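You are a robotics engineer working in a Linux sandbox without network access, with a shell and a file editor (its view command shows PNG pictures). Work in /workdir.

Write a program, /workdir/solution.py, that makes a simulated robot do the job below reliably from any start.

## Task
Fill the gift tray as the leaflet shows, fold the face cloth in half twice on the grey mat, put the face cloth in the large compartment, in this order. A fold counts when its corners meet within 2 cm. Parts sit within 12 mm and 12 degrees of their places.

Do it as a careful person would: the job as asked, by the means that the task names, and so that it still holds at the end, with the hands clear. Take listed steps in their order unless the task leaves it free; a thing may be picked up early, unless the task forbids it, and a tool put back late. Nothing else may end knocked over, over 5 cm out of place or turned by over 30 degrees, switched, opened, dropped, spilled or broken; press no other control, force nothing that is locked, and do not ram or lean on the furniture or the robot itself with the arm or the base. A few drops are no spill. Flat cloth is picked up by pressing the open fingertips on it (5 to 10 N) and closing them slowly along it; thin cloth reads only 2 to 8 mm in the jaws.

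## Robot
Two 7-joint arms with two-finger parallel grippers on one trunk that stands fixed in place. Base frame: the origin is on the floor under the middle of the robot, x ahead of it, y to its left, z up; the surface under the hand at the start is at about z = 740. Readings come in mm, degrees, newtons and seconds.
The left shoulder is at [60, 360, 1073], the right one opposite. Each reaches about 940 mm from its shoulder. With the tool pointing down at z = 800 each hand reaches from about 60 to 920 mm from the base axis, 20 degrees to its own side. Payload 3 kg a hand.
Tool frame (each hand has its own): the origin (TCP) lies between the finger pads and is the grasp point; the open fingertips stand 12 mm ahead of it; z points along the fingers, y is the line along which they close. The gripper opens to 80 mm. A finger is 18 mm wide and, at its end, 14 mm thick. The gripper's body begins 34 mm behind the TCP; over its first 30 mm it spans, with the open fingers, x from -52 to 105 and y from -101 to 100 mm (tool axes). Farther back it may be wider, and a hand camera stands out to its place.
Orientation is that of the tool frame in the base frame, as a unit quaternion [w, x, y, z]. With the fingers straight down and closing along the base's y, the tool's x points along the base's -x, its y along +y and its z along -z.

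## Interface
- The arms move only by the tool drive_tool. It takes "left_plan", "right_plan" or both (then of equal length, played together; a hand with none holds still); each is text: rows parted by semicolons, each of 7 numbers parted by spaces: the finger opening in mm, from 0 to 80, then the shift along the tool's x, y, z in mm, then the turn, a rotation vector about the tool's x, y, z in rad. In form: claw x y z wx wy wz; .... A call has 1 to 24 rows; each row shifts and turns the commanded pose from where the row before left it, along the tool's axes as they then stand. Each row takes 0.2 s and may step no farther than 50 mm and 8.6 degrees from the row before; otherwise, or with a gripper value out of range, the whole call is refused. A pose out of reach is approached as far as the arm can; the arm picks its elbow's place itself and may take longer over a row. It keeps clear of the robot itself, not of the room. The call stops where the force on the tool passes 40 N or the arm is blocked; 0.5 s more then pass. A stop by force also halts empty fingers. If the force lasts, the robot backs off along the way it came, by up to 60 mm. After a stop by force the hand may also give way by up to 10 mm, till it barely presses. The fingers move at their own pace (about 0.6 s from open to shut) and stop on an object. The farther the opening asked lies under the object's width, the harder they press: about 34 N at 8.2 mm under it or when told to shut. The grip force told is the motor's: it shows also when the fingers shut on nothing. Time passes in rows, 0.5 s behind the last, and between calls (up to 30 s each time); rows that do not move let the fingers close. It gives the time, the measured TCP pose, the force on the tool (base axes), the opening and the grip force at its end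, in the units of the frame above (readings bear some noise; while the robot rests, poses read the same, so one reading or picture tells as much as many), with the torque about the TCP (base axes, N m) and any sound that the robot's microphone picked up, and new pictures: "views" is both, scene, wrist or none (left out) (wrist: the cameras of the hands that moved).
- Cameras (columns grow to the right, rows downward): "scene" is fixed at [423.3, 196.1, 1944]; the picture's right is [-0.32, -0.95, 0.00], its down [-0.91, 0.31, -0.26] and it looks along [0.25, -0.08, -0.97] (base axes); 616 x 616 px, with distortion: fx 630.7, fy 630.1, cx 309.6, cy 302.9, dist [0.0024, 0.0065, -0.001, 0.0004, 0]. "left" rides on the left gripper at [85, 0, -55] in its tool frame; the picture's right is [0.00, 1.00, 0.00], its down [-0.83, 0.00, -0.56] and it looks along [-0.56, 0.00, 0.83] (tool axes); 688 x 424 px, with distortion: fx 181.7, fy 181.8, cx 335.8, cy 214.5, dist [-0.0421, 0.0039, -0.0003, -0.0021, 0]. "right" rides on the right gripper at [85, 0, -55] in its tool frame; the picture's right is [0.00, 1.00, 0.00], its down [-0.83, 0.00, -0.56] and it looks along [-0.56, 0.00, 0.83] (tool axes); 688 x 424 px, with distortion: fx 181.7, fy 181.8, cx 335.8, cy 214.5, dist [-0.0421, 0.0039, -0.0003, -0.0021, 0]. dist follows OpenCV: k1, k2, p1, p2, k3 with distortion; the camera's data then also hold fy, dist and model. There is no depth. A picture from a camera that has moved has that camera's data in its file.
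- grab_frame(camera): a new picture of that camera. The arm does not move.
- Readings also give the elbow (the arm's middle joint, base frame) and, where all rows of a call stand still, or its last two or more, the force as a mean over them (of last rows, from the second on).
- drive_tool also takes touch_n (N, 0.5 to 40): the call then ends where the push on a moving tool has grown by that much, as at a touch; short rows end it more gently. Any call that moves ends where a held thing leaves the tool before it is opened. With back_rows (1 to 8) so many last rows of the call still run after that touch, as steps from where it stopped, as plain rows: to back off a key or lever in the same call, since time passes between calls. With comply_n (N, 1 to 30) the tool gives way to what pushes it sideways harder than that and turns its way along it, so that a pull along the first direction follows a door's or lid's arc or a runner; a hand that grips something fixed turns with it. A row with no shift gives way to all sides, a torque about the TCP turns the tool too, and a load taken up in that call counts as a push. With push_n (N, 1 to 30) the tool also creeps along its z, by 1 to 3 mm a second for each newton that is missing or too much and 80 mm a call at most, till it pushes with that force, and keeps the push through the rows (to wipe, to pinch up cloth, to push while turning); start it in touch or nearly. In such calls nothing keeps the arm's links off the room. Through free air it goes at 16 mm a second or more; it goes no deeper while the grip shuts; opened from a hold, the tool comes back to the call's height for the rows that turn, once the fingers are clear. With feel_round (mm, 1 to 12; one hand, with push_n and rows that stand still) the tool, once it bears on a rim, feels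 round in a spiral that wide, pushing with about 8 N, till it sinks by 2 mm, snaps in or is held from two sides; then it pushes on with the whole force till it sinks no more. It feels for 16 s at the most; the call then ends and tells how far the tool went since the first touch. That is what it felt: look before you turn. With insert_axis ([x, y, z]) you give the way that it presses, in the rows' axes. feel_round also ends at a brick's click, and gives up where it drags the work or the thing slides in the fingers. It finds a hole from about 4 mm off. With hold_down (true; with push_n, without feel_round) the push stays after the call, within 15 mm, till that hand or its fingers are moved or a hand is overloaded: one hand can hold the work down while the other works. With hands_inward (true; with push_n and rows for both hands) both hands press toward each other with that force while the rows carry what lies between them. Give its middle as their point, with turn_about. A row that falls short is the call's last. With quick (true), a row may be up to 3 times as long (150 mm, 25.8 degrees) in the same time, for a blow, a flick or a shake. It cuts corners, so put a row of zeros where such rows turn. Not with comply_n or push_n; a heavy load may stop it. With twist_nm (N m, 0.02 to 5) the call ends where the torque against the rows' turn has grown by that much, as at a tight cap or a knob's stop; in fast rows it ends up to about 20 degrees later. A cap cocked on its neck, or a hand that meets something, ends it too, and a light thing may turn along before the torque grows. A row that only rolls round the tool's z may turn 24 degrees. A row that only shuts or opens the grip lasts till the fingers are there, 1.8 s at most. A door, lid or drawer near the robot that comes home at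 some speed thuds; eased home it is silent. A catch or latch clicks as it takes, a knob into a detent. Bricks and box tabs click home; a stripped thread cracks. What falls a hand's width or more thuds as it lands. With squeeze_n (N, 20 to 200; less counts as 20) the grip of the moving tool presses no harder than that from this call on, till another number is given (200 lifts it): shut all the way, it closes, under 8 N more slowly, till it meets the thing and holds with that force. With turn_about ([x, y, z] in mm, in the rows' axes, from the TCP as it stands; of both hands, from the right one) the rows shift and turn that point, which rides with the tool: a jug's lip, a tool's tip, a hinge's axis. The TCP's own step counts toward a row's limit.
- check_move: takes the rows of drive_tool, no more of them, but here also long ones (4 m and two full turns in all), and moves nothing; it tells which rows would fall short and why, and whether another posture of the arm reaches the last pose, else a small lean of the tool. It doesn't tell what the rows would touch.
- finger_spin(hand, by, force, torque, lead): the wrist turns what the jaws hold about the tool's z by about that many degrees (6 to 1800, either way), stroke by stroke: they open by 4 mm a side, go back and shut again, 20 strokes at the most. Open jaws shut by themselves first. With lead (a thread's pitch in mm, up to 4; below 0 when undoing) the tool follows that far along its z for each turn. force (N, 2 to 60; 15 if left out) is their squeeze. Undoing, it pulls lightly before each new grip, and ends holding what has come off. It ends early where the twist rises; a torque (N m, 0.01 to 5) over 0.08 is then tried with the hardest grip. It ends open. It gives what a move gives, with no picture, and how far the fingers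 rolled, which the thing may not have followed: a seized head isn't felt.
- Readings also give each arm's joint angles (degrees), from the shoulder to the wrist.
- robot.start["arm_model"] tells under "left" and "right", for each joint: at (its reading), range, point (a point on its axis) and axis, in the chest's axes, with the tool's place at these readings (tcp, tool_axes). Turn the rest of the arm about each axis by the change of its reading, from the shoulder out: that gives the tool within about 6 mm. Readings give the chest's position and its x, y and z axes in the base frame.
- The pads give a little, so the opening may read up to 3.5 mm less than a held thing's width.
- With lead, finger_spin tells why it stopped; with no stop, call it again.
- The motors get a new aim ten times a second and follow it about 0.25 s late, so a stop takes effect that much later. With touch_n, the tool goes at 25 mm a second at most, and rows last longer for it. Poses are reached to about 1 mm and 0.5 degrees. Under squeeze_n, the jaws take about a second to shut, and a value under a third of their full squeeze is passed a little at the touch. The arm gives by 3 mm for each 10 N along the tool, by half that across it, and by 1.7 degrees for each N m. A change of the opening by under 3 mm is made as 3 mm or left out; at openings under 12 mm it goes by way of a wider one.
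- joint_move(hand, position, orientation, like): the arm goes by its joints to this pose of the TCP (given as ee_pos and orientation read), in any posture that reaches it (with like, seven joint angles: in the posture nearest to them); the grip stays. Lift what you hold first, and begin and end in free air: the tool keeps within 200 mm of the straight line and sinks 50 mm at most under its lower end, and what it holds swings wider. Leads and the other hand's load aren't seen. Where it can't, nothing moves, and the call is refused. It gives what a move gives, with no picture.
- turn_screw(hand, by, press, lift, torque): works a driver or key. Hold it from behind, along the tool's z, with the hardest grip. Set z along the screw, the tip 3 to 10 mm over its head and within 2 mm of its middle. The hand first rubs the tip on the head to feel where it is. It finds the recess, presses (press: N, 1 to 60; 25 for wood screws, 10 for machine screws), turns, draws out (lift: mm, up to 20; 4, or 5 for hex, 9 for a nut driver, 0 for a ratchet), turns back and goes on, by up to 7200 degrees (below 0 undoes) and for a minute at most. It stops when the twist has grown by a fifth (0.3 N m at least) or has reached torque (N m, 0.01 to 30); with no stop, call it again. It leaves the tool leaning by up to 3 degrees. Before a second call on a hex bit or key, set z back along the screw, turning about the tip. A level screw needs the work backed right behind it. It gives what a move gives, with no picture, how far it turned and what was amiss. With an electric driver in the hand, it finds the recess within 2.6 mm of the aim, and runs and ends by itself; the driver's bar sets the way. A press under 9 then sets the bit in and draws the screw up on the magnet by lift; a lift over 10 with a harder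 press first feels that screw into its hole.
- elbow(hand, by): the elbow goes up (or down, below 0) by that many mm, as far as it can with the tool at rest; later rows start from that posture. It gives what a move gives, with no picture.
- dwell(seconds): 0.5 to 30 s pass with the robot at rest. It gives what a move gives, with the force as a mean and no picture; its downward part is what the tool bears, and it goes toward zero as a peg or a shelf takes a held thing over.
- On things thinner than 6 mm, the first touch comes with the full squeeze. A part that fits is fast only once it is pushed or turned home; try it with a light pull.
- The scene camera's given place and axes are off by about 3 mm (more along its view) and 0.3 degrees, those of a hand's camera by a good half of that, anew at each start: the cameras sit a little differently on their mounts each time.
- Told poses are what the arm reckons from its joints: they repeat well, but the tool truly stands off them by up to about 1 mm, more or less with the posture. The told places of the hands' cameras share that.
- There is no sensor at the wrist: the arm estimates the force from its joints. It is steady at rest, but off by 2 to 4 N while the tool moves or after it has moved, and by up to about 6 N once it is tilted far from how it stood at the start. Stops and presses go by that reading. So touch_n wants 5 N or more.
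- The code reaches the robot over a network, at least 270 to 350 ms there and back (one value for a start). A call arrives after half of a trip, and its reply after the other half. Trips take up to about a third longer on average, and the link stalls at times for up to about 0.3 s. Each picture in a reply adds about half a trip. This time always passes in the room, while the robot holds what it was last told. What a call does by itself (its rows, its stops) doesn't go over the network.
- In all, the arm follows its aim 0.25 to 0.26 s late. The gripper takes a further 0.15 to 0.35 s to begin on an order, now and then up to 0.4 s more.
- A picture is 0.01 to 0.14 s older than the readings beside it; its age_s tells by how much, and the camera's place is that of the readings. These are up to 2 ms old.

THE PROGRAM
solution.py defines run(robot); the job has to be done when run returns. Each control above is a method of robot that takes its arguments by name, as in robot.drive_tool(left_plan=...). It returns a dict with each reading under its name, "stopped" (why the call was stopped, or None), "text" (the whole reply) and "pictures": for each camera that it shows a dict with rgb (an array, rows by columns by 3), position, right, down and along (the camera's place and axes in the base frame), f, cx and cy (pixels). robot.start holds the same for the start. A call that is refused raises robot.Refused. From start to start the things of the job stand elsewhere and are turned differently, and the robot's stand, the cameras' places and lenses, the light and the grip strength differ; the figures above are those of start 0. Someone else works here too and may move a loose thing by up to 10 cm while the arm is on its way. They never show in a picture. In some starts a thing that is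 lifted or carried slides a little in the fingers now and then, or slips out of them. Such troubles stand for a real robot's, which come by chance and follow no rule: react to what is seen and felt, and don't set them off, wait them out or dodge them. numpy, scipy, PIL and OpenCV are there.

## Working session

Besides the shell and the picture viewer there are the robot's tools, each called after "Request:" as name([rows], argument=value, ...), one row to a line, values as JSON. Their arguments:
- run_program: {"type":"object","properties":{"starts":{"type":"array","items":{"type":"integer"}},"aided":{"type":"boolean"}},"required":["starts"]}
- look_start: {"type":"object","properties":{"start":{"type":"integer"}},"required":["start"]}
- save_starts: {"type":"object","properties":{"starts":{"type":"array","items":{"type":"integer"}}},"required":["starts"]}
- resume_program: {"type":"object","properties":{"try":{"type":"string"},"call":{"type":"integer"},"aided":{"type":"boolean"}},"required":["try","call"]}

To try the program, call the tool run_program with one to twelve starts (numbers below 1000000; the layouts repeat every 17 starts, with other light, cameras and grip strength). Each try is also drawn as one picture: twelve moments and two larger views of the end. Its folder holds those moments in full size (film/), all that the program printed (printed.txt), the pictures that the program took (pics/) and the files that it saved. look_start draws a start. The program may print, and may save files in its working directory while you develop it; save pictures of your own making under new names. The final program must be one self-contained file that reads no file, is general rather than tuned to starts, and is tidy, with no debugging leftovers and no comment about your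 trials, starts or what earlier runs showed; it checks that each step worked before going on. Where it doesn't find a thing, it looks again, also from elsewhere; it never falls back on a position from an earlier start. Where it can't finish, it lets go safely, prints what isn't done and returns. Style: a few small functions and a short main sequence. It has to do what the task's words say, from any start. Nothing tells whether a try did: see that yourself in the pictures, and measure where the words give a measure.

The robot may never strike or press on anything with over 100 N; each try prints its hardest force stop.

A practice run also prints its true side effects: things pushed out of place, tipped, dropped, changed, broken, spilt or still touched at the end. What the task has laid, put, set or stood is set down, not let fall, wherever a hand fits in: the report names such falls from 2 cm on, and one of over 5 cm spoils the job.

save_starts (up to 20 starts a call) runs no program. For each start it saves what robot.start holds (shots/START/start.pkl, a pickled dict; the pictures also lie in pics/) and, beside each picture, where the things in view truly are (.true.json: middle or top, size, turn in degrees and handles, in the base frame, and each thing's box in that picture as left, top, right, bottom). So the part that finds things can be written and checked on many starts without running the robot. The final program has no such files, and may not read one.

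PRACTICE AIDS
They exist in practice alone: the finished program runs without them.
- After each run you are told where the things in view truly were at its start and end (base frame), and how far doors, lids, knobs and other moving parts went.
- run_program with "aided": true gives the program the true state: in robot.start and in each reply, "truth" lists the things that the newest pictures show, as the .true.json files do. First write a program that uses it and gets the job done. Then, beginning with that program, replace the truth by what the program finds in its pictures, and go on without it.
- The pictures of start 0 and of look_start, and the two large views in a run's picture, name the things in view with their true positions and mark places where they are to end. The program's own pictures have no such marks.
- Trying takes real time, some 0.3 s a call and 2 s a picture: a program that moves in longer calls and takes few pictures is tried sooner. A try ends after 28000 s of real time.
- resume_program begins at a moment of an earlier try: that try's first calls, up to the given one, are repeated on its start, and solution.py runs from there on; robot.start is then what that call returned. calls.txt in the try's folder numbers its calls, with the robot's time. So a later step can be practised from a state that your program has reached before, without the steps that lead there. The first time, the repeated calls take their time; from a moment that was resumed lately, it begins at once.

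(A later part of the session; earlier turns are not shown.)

View /tmp/m0.png

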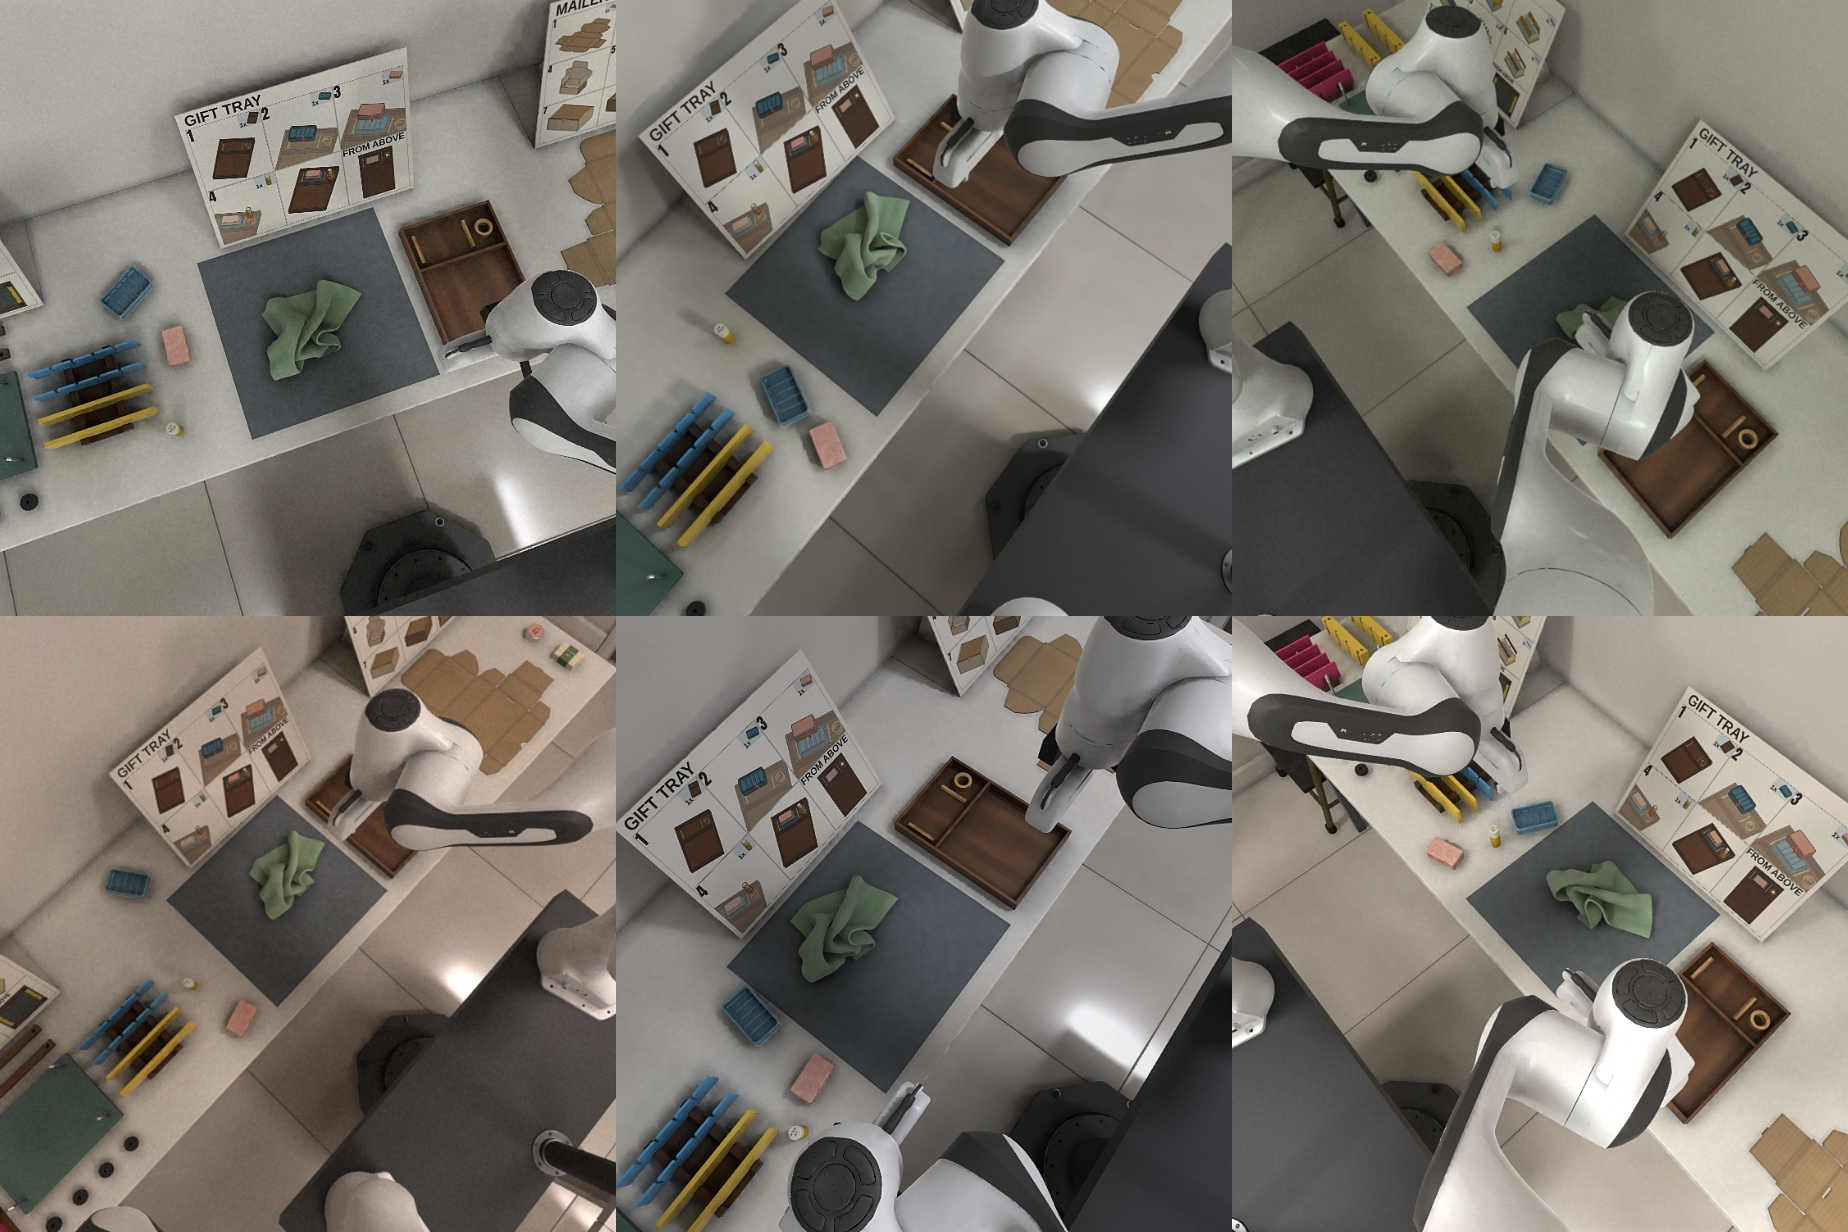

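View /tmp/m1.png

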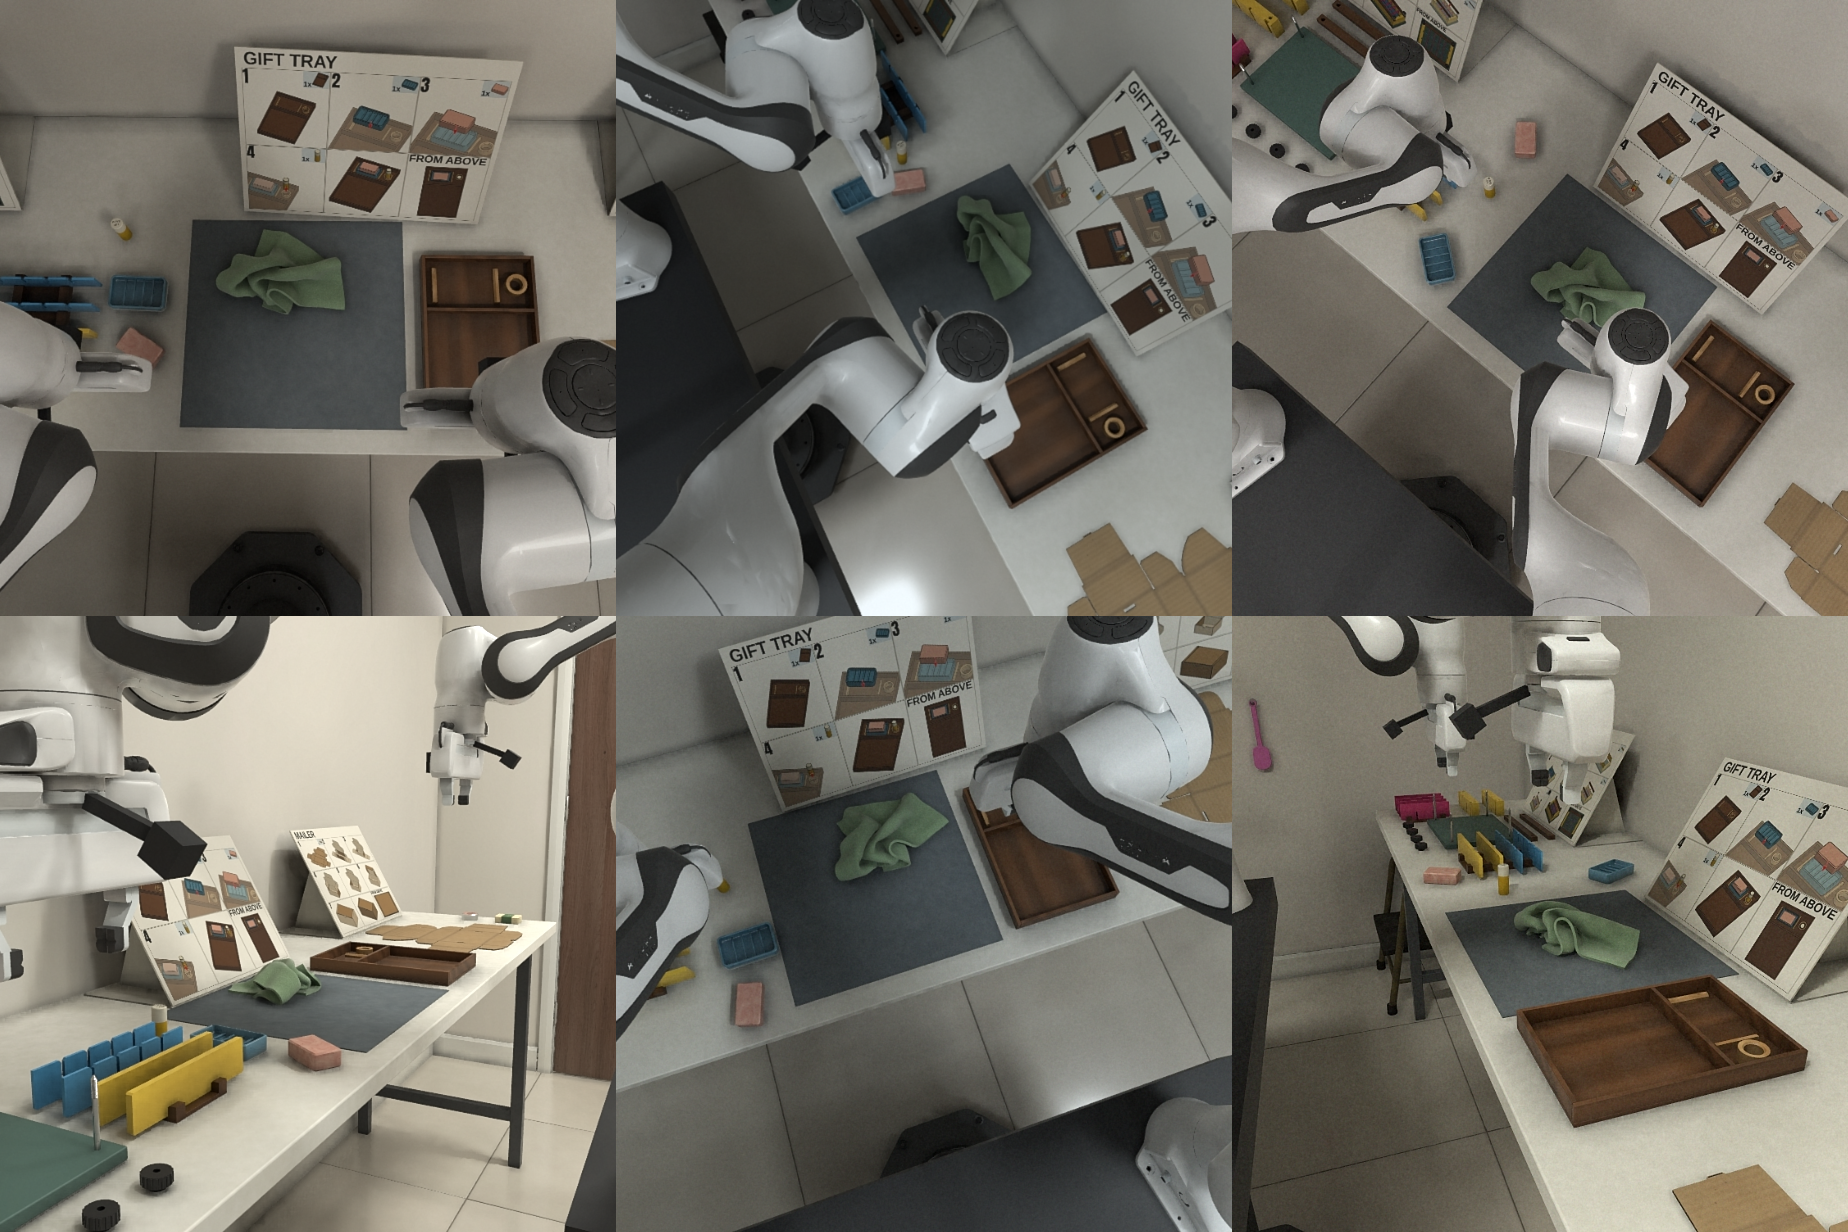

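View /tmp/m2.png

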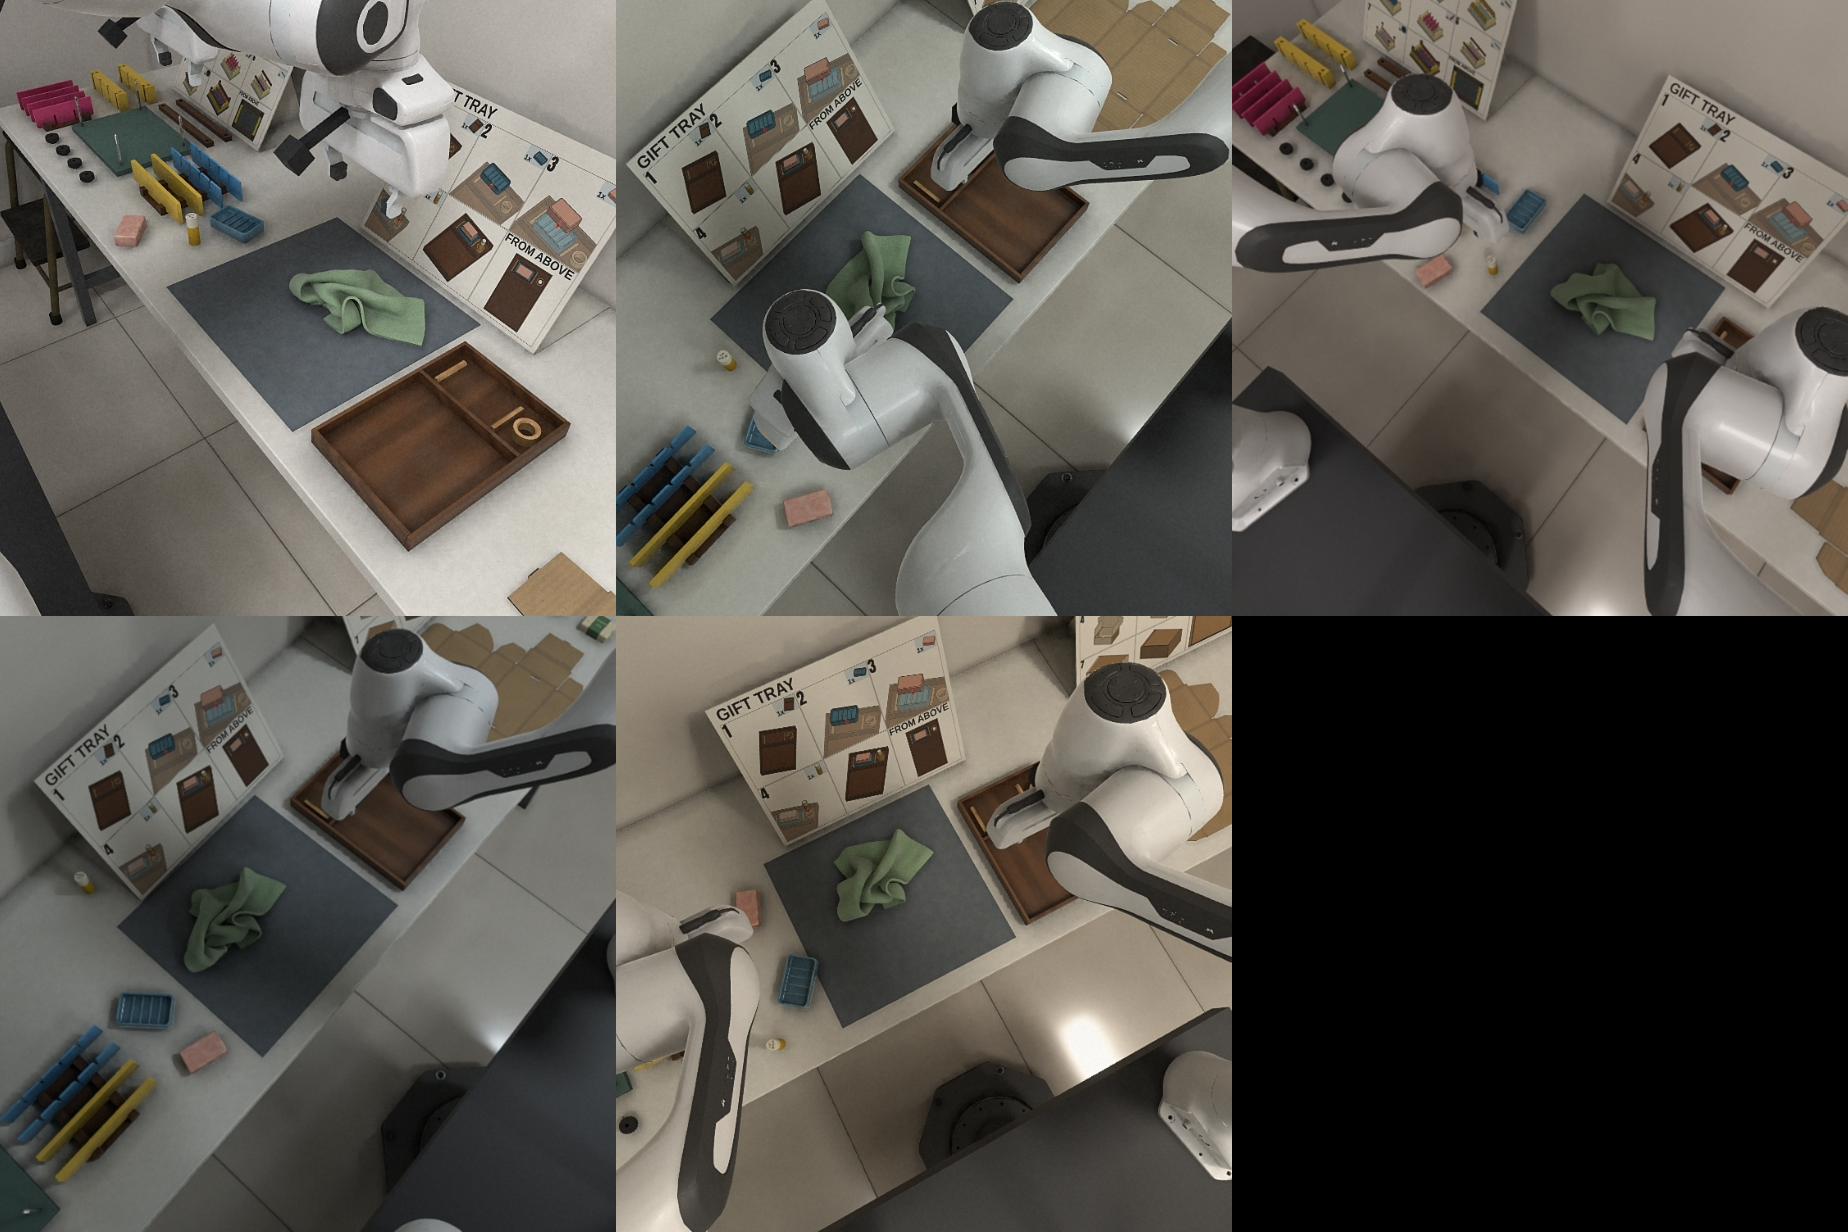

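```bash
cd /workdir; python3 -c "
from PIL import Image
a=Image.open('shots/6/pics/000_scene.png').crop((225,35,550,330)).resize((975,885),Image.LANCZOS)
b=Image.open('shots/12/pics/000_scene.png').crop((300,120,616,560)).resize((636,885),Image.LANCZOS)
im=Image.new('RGB',(1611,885)); im.paste(a,(0,0)); im.paste(b,(975,0)); im.save('/tmp/l.png')
"
```

```text
(no output)
```

View /tmp/l.png

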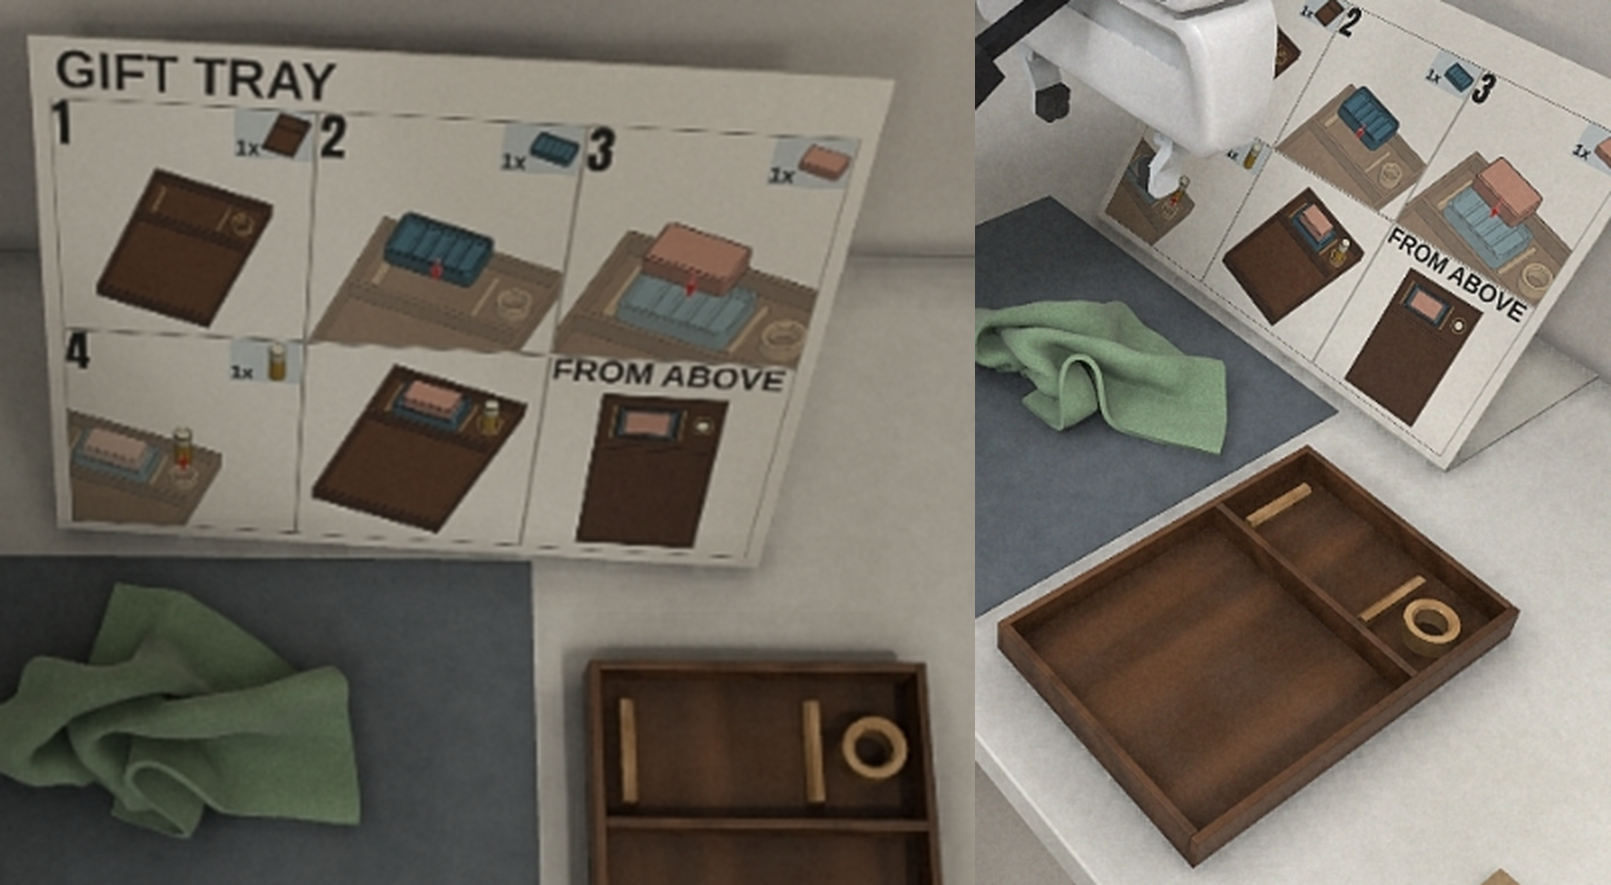

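```bash
mkdir -p /workdir/dev; cd /workdir; cat > dev/base.py <<'EOF'
import time, pickle, json
import cv2
import numpy as np
from scipy.spatial.transform import Rotation as Rot

HANDS = ("left", "right")
DOWN = Rot.from_matrix(np.diag([-1.0, 1.0, -1.0]))


def vec(*a):
    return np.hstack(a).astype(float)


def down(yaw=0.0, lean=0.0, roll=0.0):
    """Fingers down, turned by yaw; lean > 0 points them away from the camera's side."""
    return Rot.from_euler("ZYX", [yaw, -lean, roll], degrees=True) * DOWN


class Bot:
    def __init__(self, robot):
        self.r = robot
        self.s = robot.start
        self.truth = {}
        self.note(robot.start)
        self.grip = {h: (80.0 if self.s[h + "_grip_width"] > 78 else (0.0 if self.s[h+"_finger_force"] > 5 else self.s[h + "_grip_width"])) for h in HANDS}
        self.n = 0

    def note(self, s):
        if "left_ee_pos" in s:
            self.s = s
        t = s.get("truth")
        if t:
            for x in (t["things"] if isinstance(t, dict) and "things" in t else t):
                self.truth[x["name"]] = x

    def pos(self, h):
        return np.array(self.s[h + "_ee_pos"], float)

    def rot(self, h):
        return Rot.from_quat(self.s[h + "_orientation"], scalar_first=True)

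    def width(self, h):
        return self.s[h + "_grip_width"]

    def force(self, h):
        return np.array(self.s[h + "_contact_force"])

    def go(self, paths, step=45.0, turn=8.0, still=0, **kw):
        """paths: hand -> list of (pos, rot, grip), of equal length."""
        now = {h: (self.pos(h), self.rot(h), self.grip[h]) for h in paths}
        rows = {h: [] for h in paths}
        for i in range(len(next(iter(paths.values())))):
            to = {}
            for h in paths:
                w = tuple(paths[h][i]) + (None,) * (3 - len(paths[h][i]))
                to[h] = tuple(a if b is None else b for a, b in zip(now[h], w))
            n = max(max(np.linalg.norm(to[h][0] - now[h][0]) / step,
                        np.degrees((now[h][1].inv() * to[h][1]).magnitude()) / turn) for h in paths)
            n = max(1, int(np.ceil(n)))
            for h in paths:
                p, r, g = now[h]
                d = (np.asarray(to[h][0], float) - p) / n
                w = (r.inv() * to[h][1]).as_rotvec() / n
                for k in range(n):
                    local = (r * Rot.from_rotvec(w * k)).inv().apply(d)
                    gk = g + (to[h][2] - g) * (k + 1) / n
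                    rows[h].append("%.1f %.2f %.2f %.2f %.5f %.5f %.5f" % (gk, *local, *w))
                now[h] = (np.asarray(to[h][0], float), to[h][1], to[h][2])
        for h in paths:
            self.grip[h] = now[h][2]
            rows[h] += ["%.1f 0 0 0 0 0 0" % now[h][2]] * still
        for k in range(0, len(rows[h]), 24):
            self.note(self.r.drive_tool(**{h + "_plan": ";".join(rows[h][k:k + 24]) for h in paths}, **kw))
            if self.s["stopped"]:
                print("   stopped:", self.s["stopped"])
                break
        return self.s["stopped"]

    def move(self, h, p=None, r=None, g=None, **kw):
        return self.go({h: [(None if p is None else np.asarray(p, float), r, g)]}, **kw)

    def look(self, cam, name=None):
        s = self.r.grab_frame(camera=cam)
        self.note(s)
        pic = s["pictures"][cam]
        if name:
            pickle.dump(dict(pic=pic, truth=dict(self.truth), state={k: v for k, v in self.s.items() if k not in ("pictures", "truth")}), open(name + ".pkl", "wb"))
        return pic

    def tell(self, tag, hands=HANDS):
        for h in hands:
            print(tag, "t=%.1f" % self.s["clock"], h, self.pos(h), "F", self.force(h), "w", self.width(h), "gf", self.s[h + "_finger_force"], "q", self.s[h + "_joint angles"])

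EOF
cat > dev/e1.py <<'EOF'
def run(robot):
    print(type(robot.start.get("truth")), str(robot.start.get("truth"))[:300])
    b = Bot(robot)
    t0 = time.time()
    T = b.truth
    tray = np.array(T["gift tray"]["centre"]); dish = np.array(T["soap dish"]["centre"]); soap = np.array(T["gift soap"]["centre"]); balm = np.array(T["lip balm stick"]["centre"])
    b.go({"left": [(vec(680, 300, 1000), down(0, -15))], "right": [(vec(tray[0], tray[1], 950), down(0, -15))]})
    print(b.s["text"]); print(time.time() - t0)
    b.look("left", "a_left"); b.look("right", "a_right")
    print(time.time() - t0)
    b.go({"left": [(vec(dish[0] - 30, dish[1], 830), down(0))], "right": [(vec(tray[0] + 130, tray[1], 830), down(0))]})
    b.tell("b"); b.look("left", "b_left"); b.look("right", "b_right")
    b.go({"left": [(vec(dish[0] - 30, dish[1], 785), down(0))], "right": [(vec(tray[0] + 130, tray[1] - 50, 790), down(0))]})
    b.tell("c"); b.look("left", "c_left"); b.look("right", "c_right")
    b.go({"left": [(vec(dish[0] - 30, dish[1]-20, 785), down(32))], "right": [(vec(tray[0] + 97, tray[1] - 50, 790), down(90))]})
    b.tell("d"); b.look("left", "d_left"); b.look("right", "d_right")
    b.go({"left": [(vec(dish[0] - 10, dish[1] - 20, 785), down(-58))], "right": [(vec(tray[0] + 97, tray[1] + 50, 790), down(90))]})
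    b.tell("e"); b.look("left", "e_left"); b.look("right", "e_right")
    b.go({"left": [(vec(soap[0] + 20, soap[1], 830), down(0))], "right": [(vec(tray[0] + 60, tray[1], 800), down(0))]})
    b.tell("f"); b.look("left", "f_left"); b.look("right", "f_right")
    b.go({"left": [(vec(balm[0], balm[1], 840), down(0))], "right": [(vec(740, -30, 960), down(0, 25))]})
    b.tell("g"); b.look("left", "g_left"); b.look("right", "g_right")
    c = np.array(T["face cloth"]["centre"])
    b.go({"left": [(vec(500, 500, 1000), down(0))], "right": [(vec(c[0] + 30, c[1] - 20, 880), down(0))]})
    b.tell("h"); b.look("right", "h_right"); b.look("scene", "h_scene")
    print(robot.check_move(right_plan="80 -200 100 80 0 0 0")["text"])
    print(time.time() - t0)
EOF
cat dev/base.py dev/e1.py > solution.py
```

```text
(no output)
```

Request:
run_program(starts=[0], aided=true)

```text
start 0: the program ran to its end; ended at 31 s after 25 calls; force stops 0; side effects: none; picture: runs/002_start0/film.png
truly, at the start (base frame, mm): soap dish middle [870.0, 426.0, 752.0], turned -58.0 degrees; gift soap middle [736.0, 364.0, 752.0], turned -3.0 degrees; lip balm stick middle [582.0, 407.0, 770.0], turned -60.0 degrees; face cloth middle [677.0, 124.0, 764.0], its own corners [[686.0, 186.0, 746.0], [627.0, 113.0, 745.0], [721.0, -12.0, 745.0], [746.0, 189.0, 745.0]], 32% lying open; grey mat top [705.0, 90.0, 742.0], turned -90.0 degrees; large compartment top [628.0, -225.0, 746.0], turned -90.0 degrees; gift tray middle [675.0, -225.0, 754.0], turned -90.0 degrees; thumb nut middle [545.0, 695.0, 748.0], turned -90.0 degrees; brown mailer left inner wall middle [630.0, -454.0, 741.0], turned to -0.0 degrees (shut 90.0, open 0.0); side wall middle [627.0, 532.0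, 768.0], turned -90.0 degrees; brown mailer left wall top middle [630.0, -485.0, 741.0], turned to -0.0 degrees (shut 90.0, open 0.0)
truly, at the end (base frame, mm): soap dish middle [870.0, 426.0, 752.0], turned -58.0 degrees; gift soap middle [811.0, 369.0, 752.0], turned 1.0 degrees; lip balm stick middle [582.0, 407.0, 770.0], turned -60.0 degrees; face cloth middle [677.0, 124.0, 764.0], its own corners [[686.0, 186.0, 746.0], [627.0, 113.0, 745.0], [721.0, -12.0, 745.0], [746.0, 189.0, 745.0]], 32% lying open; large compartment top [628.0, -225.0, 746.0], turned -90.0 degrees; side wall middle [627.0, 532.0, 768.0], turned -90.0 degrees; side wall middle [672.0, 532.0, 768.0], turned -90.0 degrees; gift tray leaflet middle [999.0, 15.0, 873.0], turned -90.0 degrees; long divider middle [717.0, 532.0, 768.0], turned -90.0 degrees; thumb nut middle [545.0, 695.0, 748.0], turned -90.0 degrees; board holder middle [695.0, 532.0, 749.0], turned -90.0 degrees; long divider middle [762.0, 532.0, 768.0], turned -90.0 degrees; gift tray middle [675.0, -225.0, 754.0], turned -90.0 degrees; slab mould base middle [695.0, 800.0, 784.0], turned -90.0 degrees
truly, parts that move: brown mailer left inner wall turns from 90 (shut) to 0 (open) degrees: -0 at the start, -0 to -0 on the way, -0 at the end; brown mailer left wall top turns from 90 (shut) to 0 (open) degrees: -0 at the start, -0 to -0 on the way, -0 at the end; brown mailer left outer wall turns from 90 (shut) to 0 (open) degrees: -0 at the start, -0 to -0 on the way, -0 at the end; brown mailer left back ear turns from 90 (shut) to 0 (open) degrees: 0 at the start, 0 to 0 on the way, 0 at the end; brown mailer left lid wing turns from 90 (shut) to 0 (open) degrees: 0 at the start, 0 to 0 on the way, 0 at the end
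.12, -0.11]
left_grip_width: 79.9
left_finger_force: 0.1
left_joint angles: [-20.1, 29.3, 31.1, 90.4, -12.5, 79.5, 13.8]
left_elbow: [278.0, 394.1, 1314.1]
right_ee_pos: [675.5, -224.5, 950.3]
right_orientation: [-0.13, 0.001, 0.992, -0.002]
right_contact_force: [0.3, -0.7, 0.3]
right_torque: [0.06, 0.06, -0.16]
right_grip_width: 79.9
right_finger_force: 0.0
right_joint angles: [9.9, 29.8, 2.0, 92.3, 2.0, 72.6, 11.0]
right_elbow: [284.1, -318.0, 1306.1]
left joints allow a turn about the tool's z of: [240.0, -110.0]
right joints allow a turn about the tool's z of: [120.0, -250.0]
chest position: [-0.4, 0.1, 1072.9]
chest axes: [[1.0, 0.0, 0.0002], [0.0, 1.0, -0.0002], [-0.0002, 0.0002, 1.0]]
4.208091735839844
7.786487579345703
b t=6.9 left [840.3 424.8 829.7] F [-2.1 -0.4 -0.6] w 79.9 gf 0.0 q [-16.3, 64.5, 21.1, 55.3, -20.8, 63.5, 2.7]
b t=6.9 right [ 804.  -224.8  829.5] F [ 0.2 -0.2  0.2] w 79.9 gf 0.0 q [9.8, 54.8, 0.6, 69.9, -0.1, 55.4, 10.0]
c t=9.2 left [839.7 425.8 784.7] F [ 0.8 -1.1  0.5] w 79.9 gf 0.1 q [-15.4, 69.0, 19.8, 53.4, -21.3, 60.5, 2.7]
c t=9.2 right [ 805.  -274.6  790.1] F [-0.2  0.3 -0.2] w 79.9 gf 0.0 q [6.5, 57.3, 0.1, 71.7, 0.1, 50.6, 6.7]
d t=13.4 left [840.4 406.7 784.8] F [-0.1  0.4 -0.5] w 79.9 gf 0.1 q [-11.2, 67.8, 14.5, 54.4, -16.1, 59.4, 34.5]
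d t=13.4 right [ 772.5 -276.   789.8] F [-0.1 -1.3 -0.1] w 79.9 gf 0.0 q [-6.0, 52.7, 16.1, 82.6, -17.7, 47.4, -74.3]
e t=17.6 left [860.1 406.8 785.1] F [-0.2 -1.1  1.3] w 79.9 gf 0.1 q [-10.6, 81.3, 23.7, 30.2, -24.5, 71.2, -56.5]
e t=17.6 right [ 772.4 -174.6  790.5] F [-0.3 -0.8  1.4] w 79.9 gf 0.0 q [2.7, 56.4, 16.3, 75.7, -17.8, 50.8, -66.3]
f t=22.0 left [756.8 362.3 829. ] F [ 1.   0.5 -0.6] w 79.9 gf 0.0 q [-18.9, 45.9, 22.4, 90.9, -22.3, 47.1, 13.3]
f t=22.0 right [ 735.2 -225.   799.5] F [ 0.9 -0.7 -0.2] w 79.9 gf 0.0 q [11.1, 45.0, 0.2, 93.3, 0.2, 41.1, 11.1]
g t=25.8 left [581.6 408.2 840.8] F [ 0.  -0.7  1.1] w 79.9 gf 0.0 q [-32.5, 21.1, 25.6, 132.1, -17.4, 30.1, 6.5]
g t=25.8 right [741.2 -30.5 959.5] F [ 0.4  0.5 -0.5] w 79.9 gf 0.0 q [34.3, 34.3, -8.8, 93.8, -12.7, 31.0, 37.8]
h t=29.4 left [500.8 499.6 999.5] F [-0.4 -1.1 -0.7] w 79.9 gf 0.1 q [-43.4, -9.9, 25.5, 140.1, 5.8, 49.3, -21.8]
h t=29.4 right [706.9 104.5 879.7] F [-0.2 -1.  -0.1] w 79.9 gf 0.1 q [35.3, 62.9, 1.1, 47.6, -1.6, 69.3, 36.5]
right hand would fall short: row 1 (row 1: the arm is stretched; short by 225.0 mm and 0.0 degrees; no clear posture reaches the last pose from here)
58.485349893569946
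```

```bash
cd /workdir; ls runs/002_start0 runs/002_start0/*/ | head -80 | tr '\n' ' '; head -c 1500 runs/002_start0/printed.txt; head -5 runs/002_start0/calls.txt | cut -c1-300
cat > dev/util.py <<'EOF'
import pickle, glob, sys, json
import numpy as np, cv2
from PIL import Image
def load(f): return pickle.load(open(f,'rb'))
def montage(ims, cols, out, scale=1.0):
    ims=[np.asarray(i)[..., :3] if np.asarray(i).ndim==3 else np.dstack([np.asarray(i)]*3) for i in ims]
    h=max(i.shape[0] for i in ims); w=max(i.shape[1] for i in ims)
    rows=(len(ims)+cols-1)//cols
    M=np.zeros((rows*h,cols*w,3),np.uint8)
    for k,i in enumerate(ims): M[k//cols*h:k//cols*h+i.shape[0], k%cols*w:k%cols*w+i.shape[1]]=i
    if scale!=1: M=cv2.resize(M,None,fx=scale,fy=scale,interpolation=cv2.INTER_AREA if scale<1 else cv2.INTER_CUBIC)
    Image.fromarray(M).save(out)
EOF
python3 -c "
import sys; sys.path.insert(0,'dev')
from util import *
fs=sorted(glob.glob('runs/002_start0/**/*_left.pkl',recursive=True)); print(fs)
montage([load(f)['pic']['rgb'] for f in fs if 'b_left' not in f],2,'/tmp/a.png')
fs=sorted(glob.glob('runs/002_start0/**/*_right.pkl',recursive=True))
montage([load(f)['pic']['rgb'] for f in fs],2,'/tmp/b.png')
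"
```

```text
runs/002_start0: a_left.pkl a_right.pkl b_left.pkl b_right.pkl c_left.pkl c_right.pkl calls.txt d_left.pkl d_right.pkl e_left.pkl e_right.pkl f_left.pkl f_right.pkl film film.png g_left.pkl g_right.pkl h_right.pkl h_scene.pkl pics printed.txt solution.py  runs/002_start0/film/: 00_0s.png 01_7s.png 02_7s.png 03_13s.png 04_13s.png 05_18s.png 06_18s.png 07_26s.png 08_26s.png 09_30s.png 10_30s.png 11_31s.png  runs/002_start0/pics/: 000_left.json 000_left.png 000_right.json 000_right.png 000_scene.json 000_scene.png 002_left.json 002_left.png 003_right.json 003_right.png 006_left.json 006_left.png 007_right.json 007_right.png 009_left.json 009_left.png 010_right.json 010_right.png 013_left.json 013_left.png 014_right.json 014_right.png 016_left.json 016_left.png 017_right.json 017_right.png 020_left.json 020_left.png 021_right.json 021_right.png 024_left.json 024_left.png 025_right.json 025_right.png 027_right.json 027_right.png 028_scene.json 028_scene.png <class 'list'> [{'name': 'soap dish', 'centre': [870.0, 426.0, 752.0], 'size': [96.0, 58.0, 24.0], 'yaw': -58.0, 'tilt': 0, 'foot_top_z': [740.0, 764.0]}, {'name': 'gift soap', 'centre': [736.0, 364.0, 752.0], 'size': [72.0, 42.0, 24.0], 'yaw': -3.0, 'tilt': 0, 'foot_top_z': [740.0, 764.0]}, {'name': 'lip balm sti
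clock: 3.1
left_ee_pos: [680.6, 299.9, 1000.4]
left_orientation: [-0.131, -0.002, 0.991, 0.002]
left_contact_force: [-0.1, 0.6, -0.3]
left_torque: [-0.32, 0.12, -0.11]
left_grip_width: 79.9
left_finger_force: 0.1
left_joint angles: [-20.1, 29.3, 31.1, 90.4, -12.5, 79.5, 13.8]
left_elbow: [278.0, 394.1, 1314.1]
right_ee_pos: [675.5, -224.5, 950.3]
right_orientation: [-0.13, 0.001, 0.992, -0.002]
right_contact_force: [0.3, -0.7, 0.3]
right_torque: [0.06, 0.06, -0.16]
right_grip_width: 79.9
right_finger_force: 0.0
right_joint angles: [9.9, 29.8, 2.0, 92.3, 2.0, 72.6, 11.0]
right_elbow: [284.1, -318.0, 1306.1]
left joints allow a turn about the tool's z of: [240.0, -110.0]
right joints allow a turn about the tool's z of: [120.0, -250.0]
chest position: [-0.4, 0.1, 1072.9]
chest axes: [[1.0, 0.0, 0.0002], [0.0, 1.0, -0.0002], [-0.0002, 0.0002, 1.0]]
4.208091735839844
7.786487579345703
b t=6.9 left [840.3 424.8 829.7] F [-2.1 -0.4 -0.6] w 79.9 gf 0.0 q [-16.3, 64.5, 21.1, 55.3, -20.8, 63.5, 2.7]
b t=6.9 right [ 804.  -224.8  829.5] F [ 0.2 -0.2  0.2] w 79.9 gf 0.0 q [9.8, 54.8, 0.6, 69.9, -0.1, 55.4, 10.0]
c t=9.2 left [839.7 425.8 784.7] F [ 0.8 -1.1  0.5] w 79.9 gf 0.1 1 3.1 s drive_tool
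2 3.4 s grab_frame
3 3.9 s grab_frame
4 6.9 s drive_tool
5 7.2 s grab_frame
['runs/002_start0/a_left.pkl', 'runs/002_start0/b_left.pkl', 'runs/002_start0/c_left.pkl', 'runs/002_start0/d_left.pkl', 'runs/002_start0/e_left.pkl', 'runs/002_start0/f_left.pkl', 'runs/002_start0/g_left.pkl']
```

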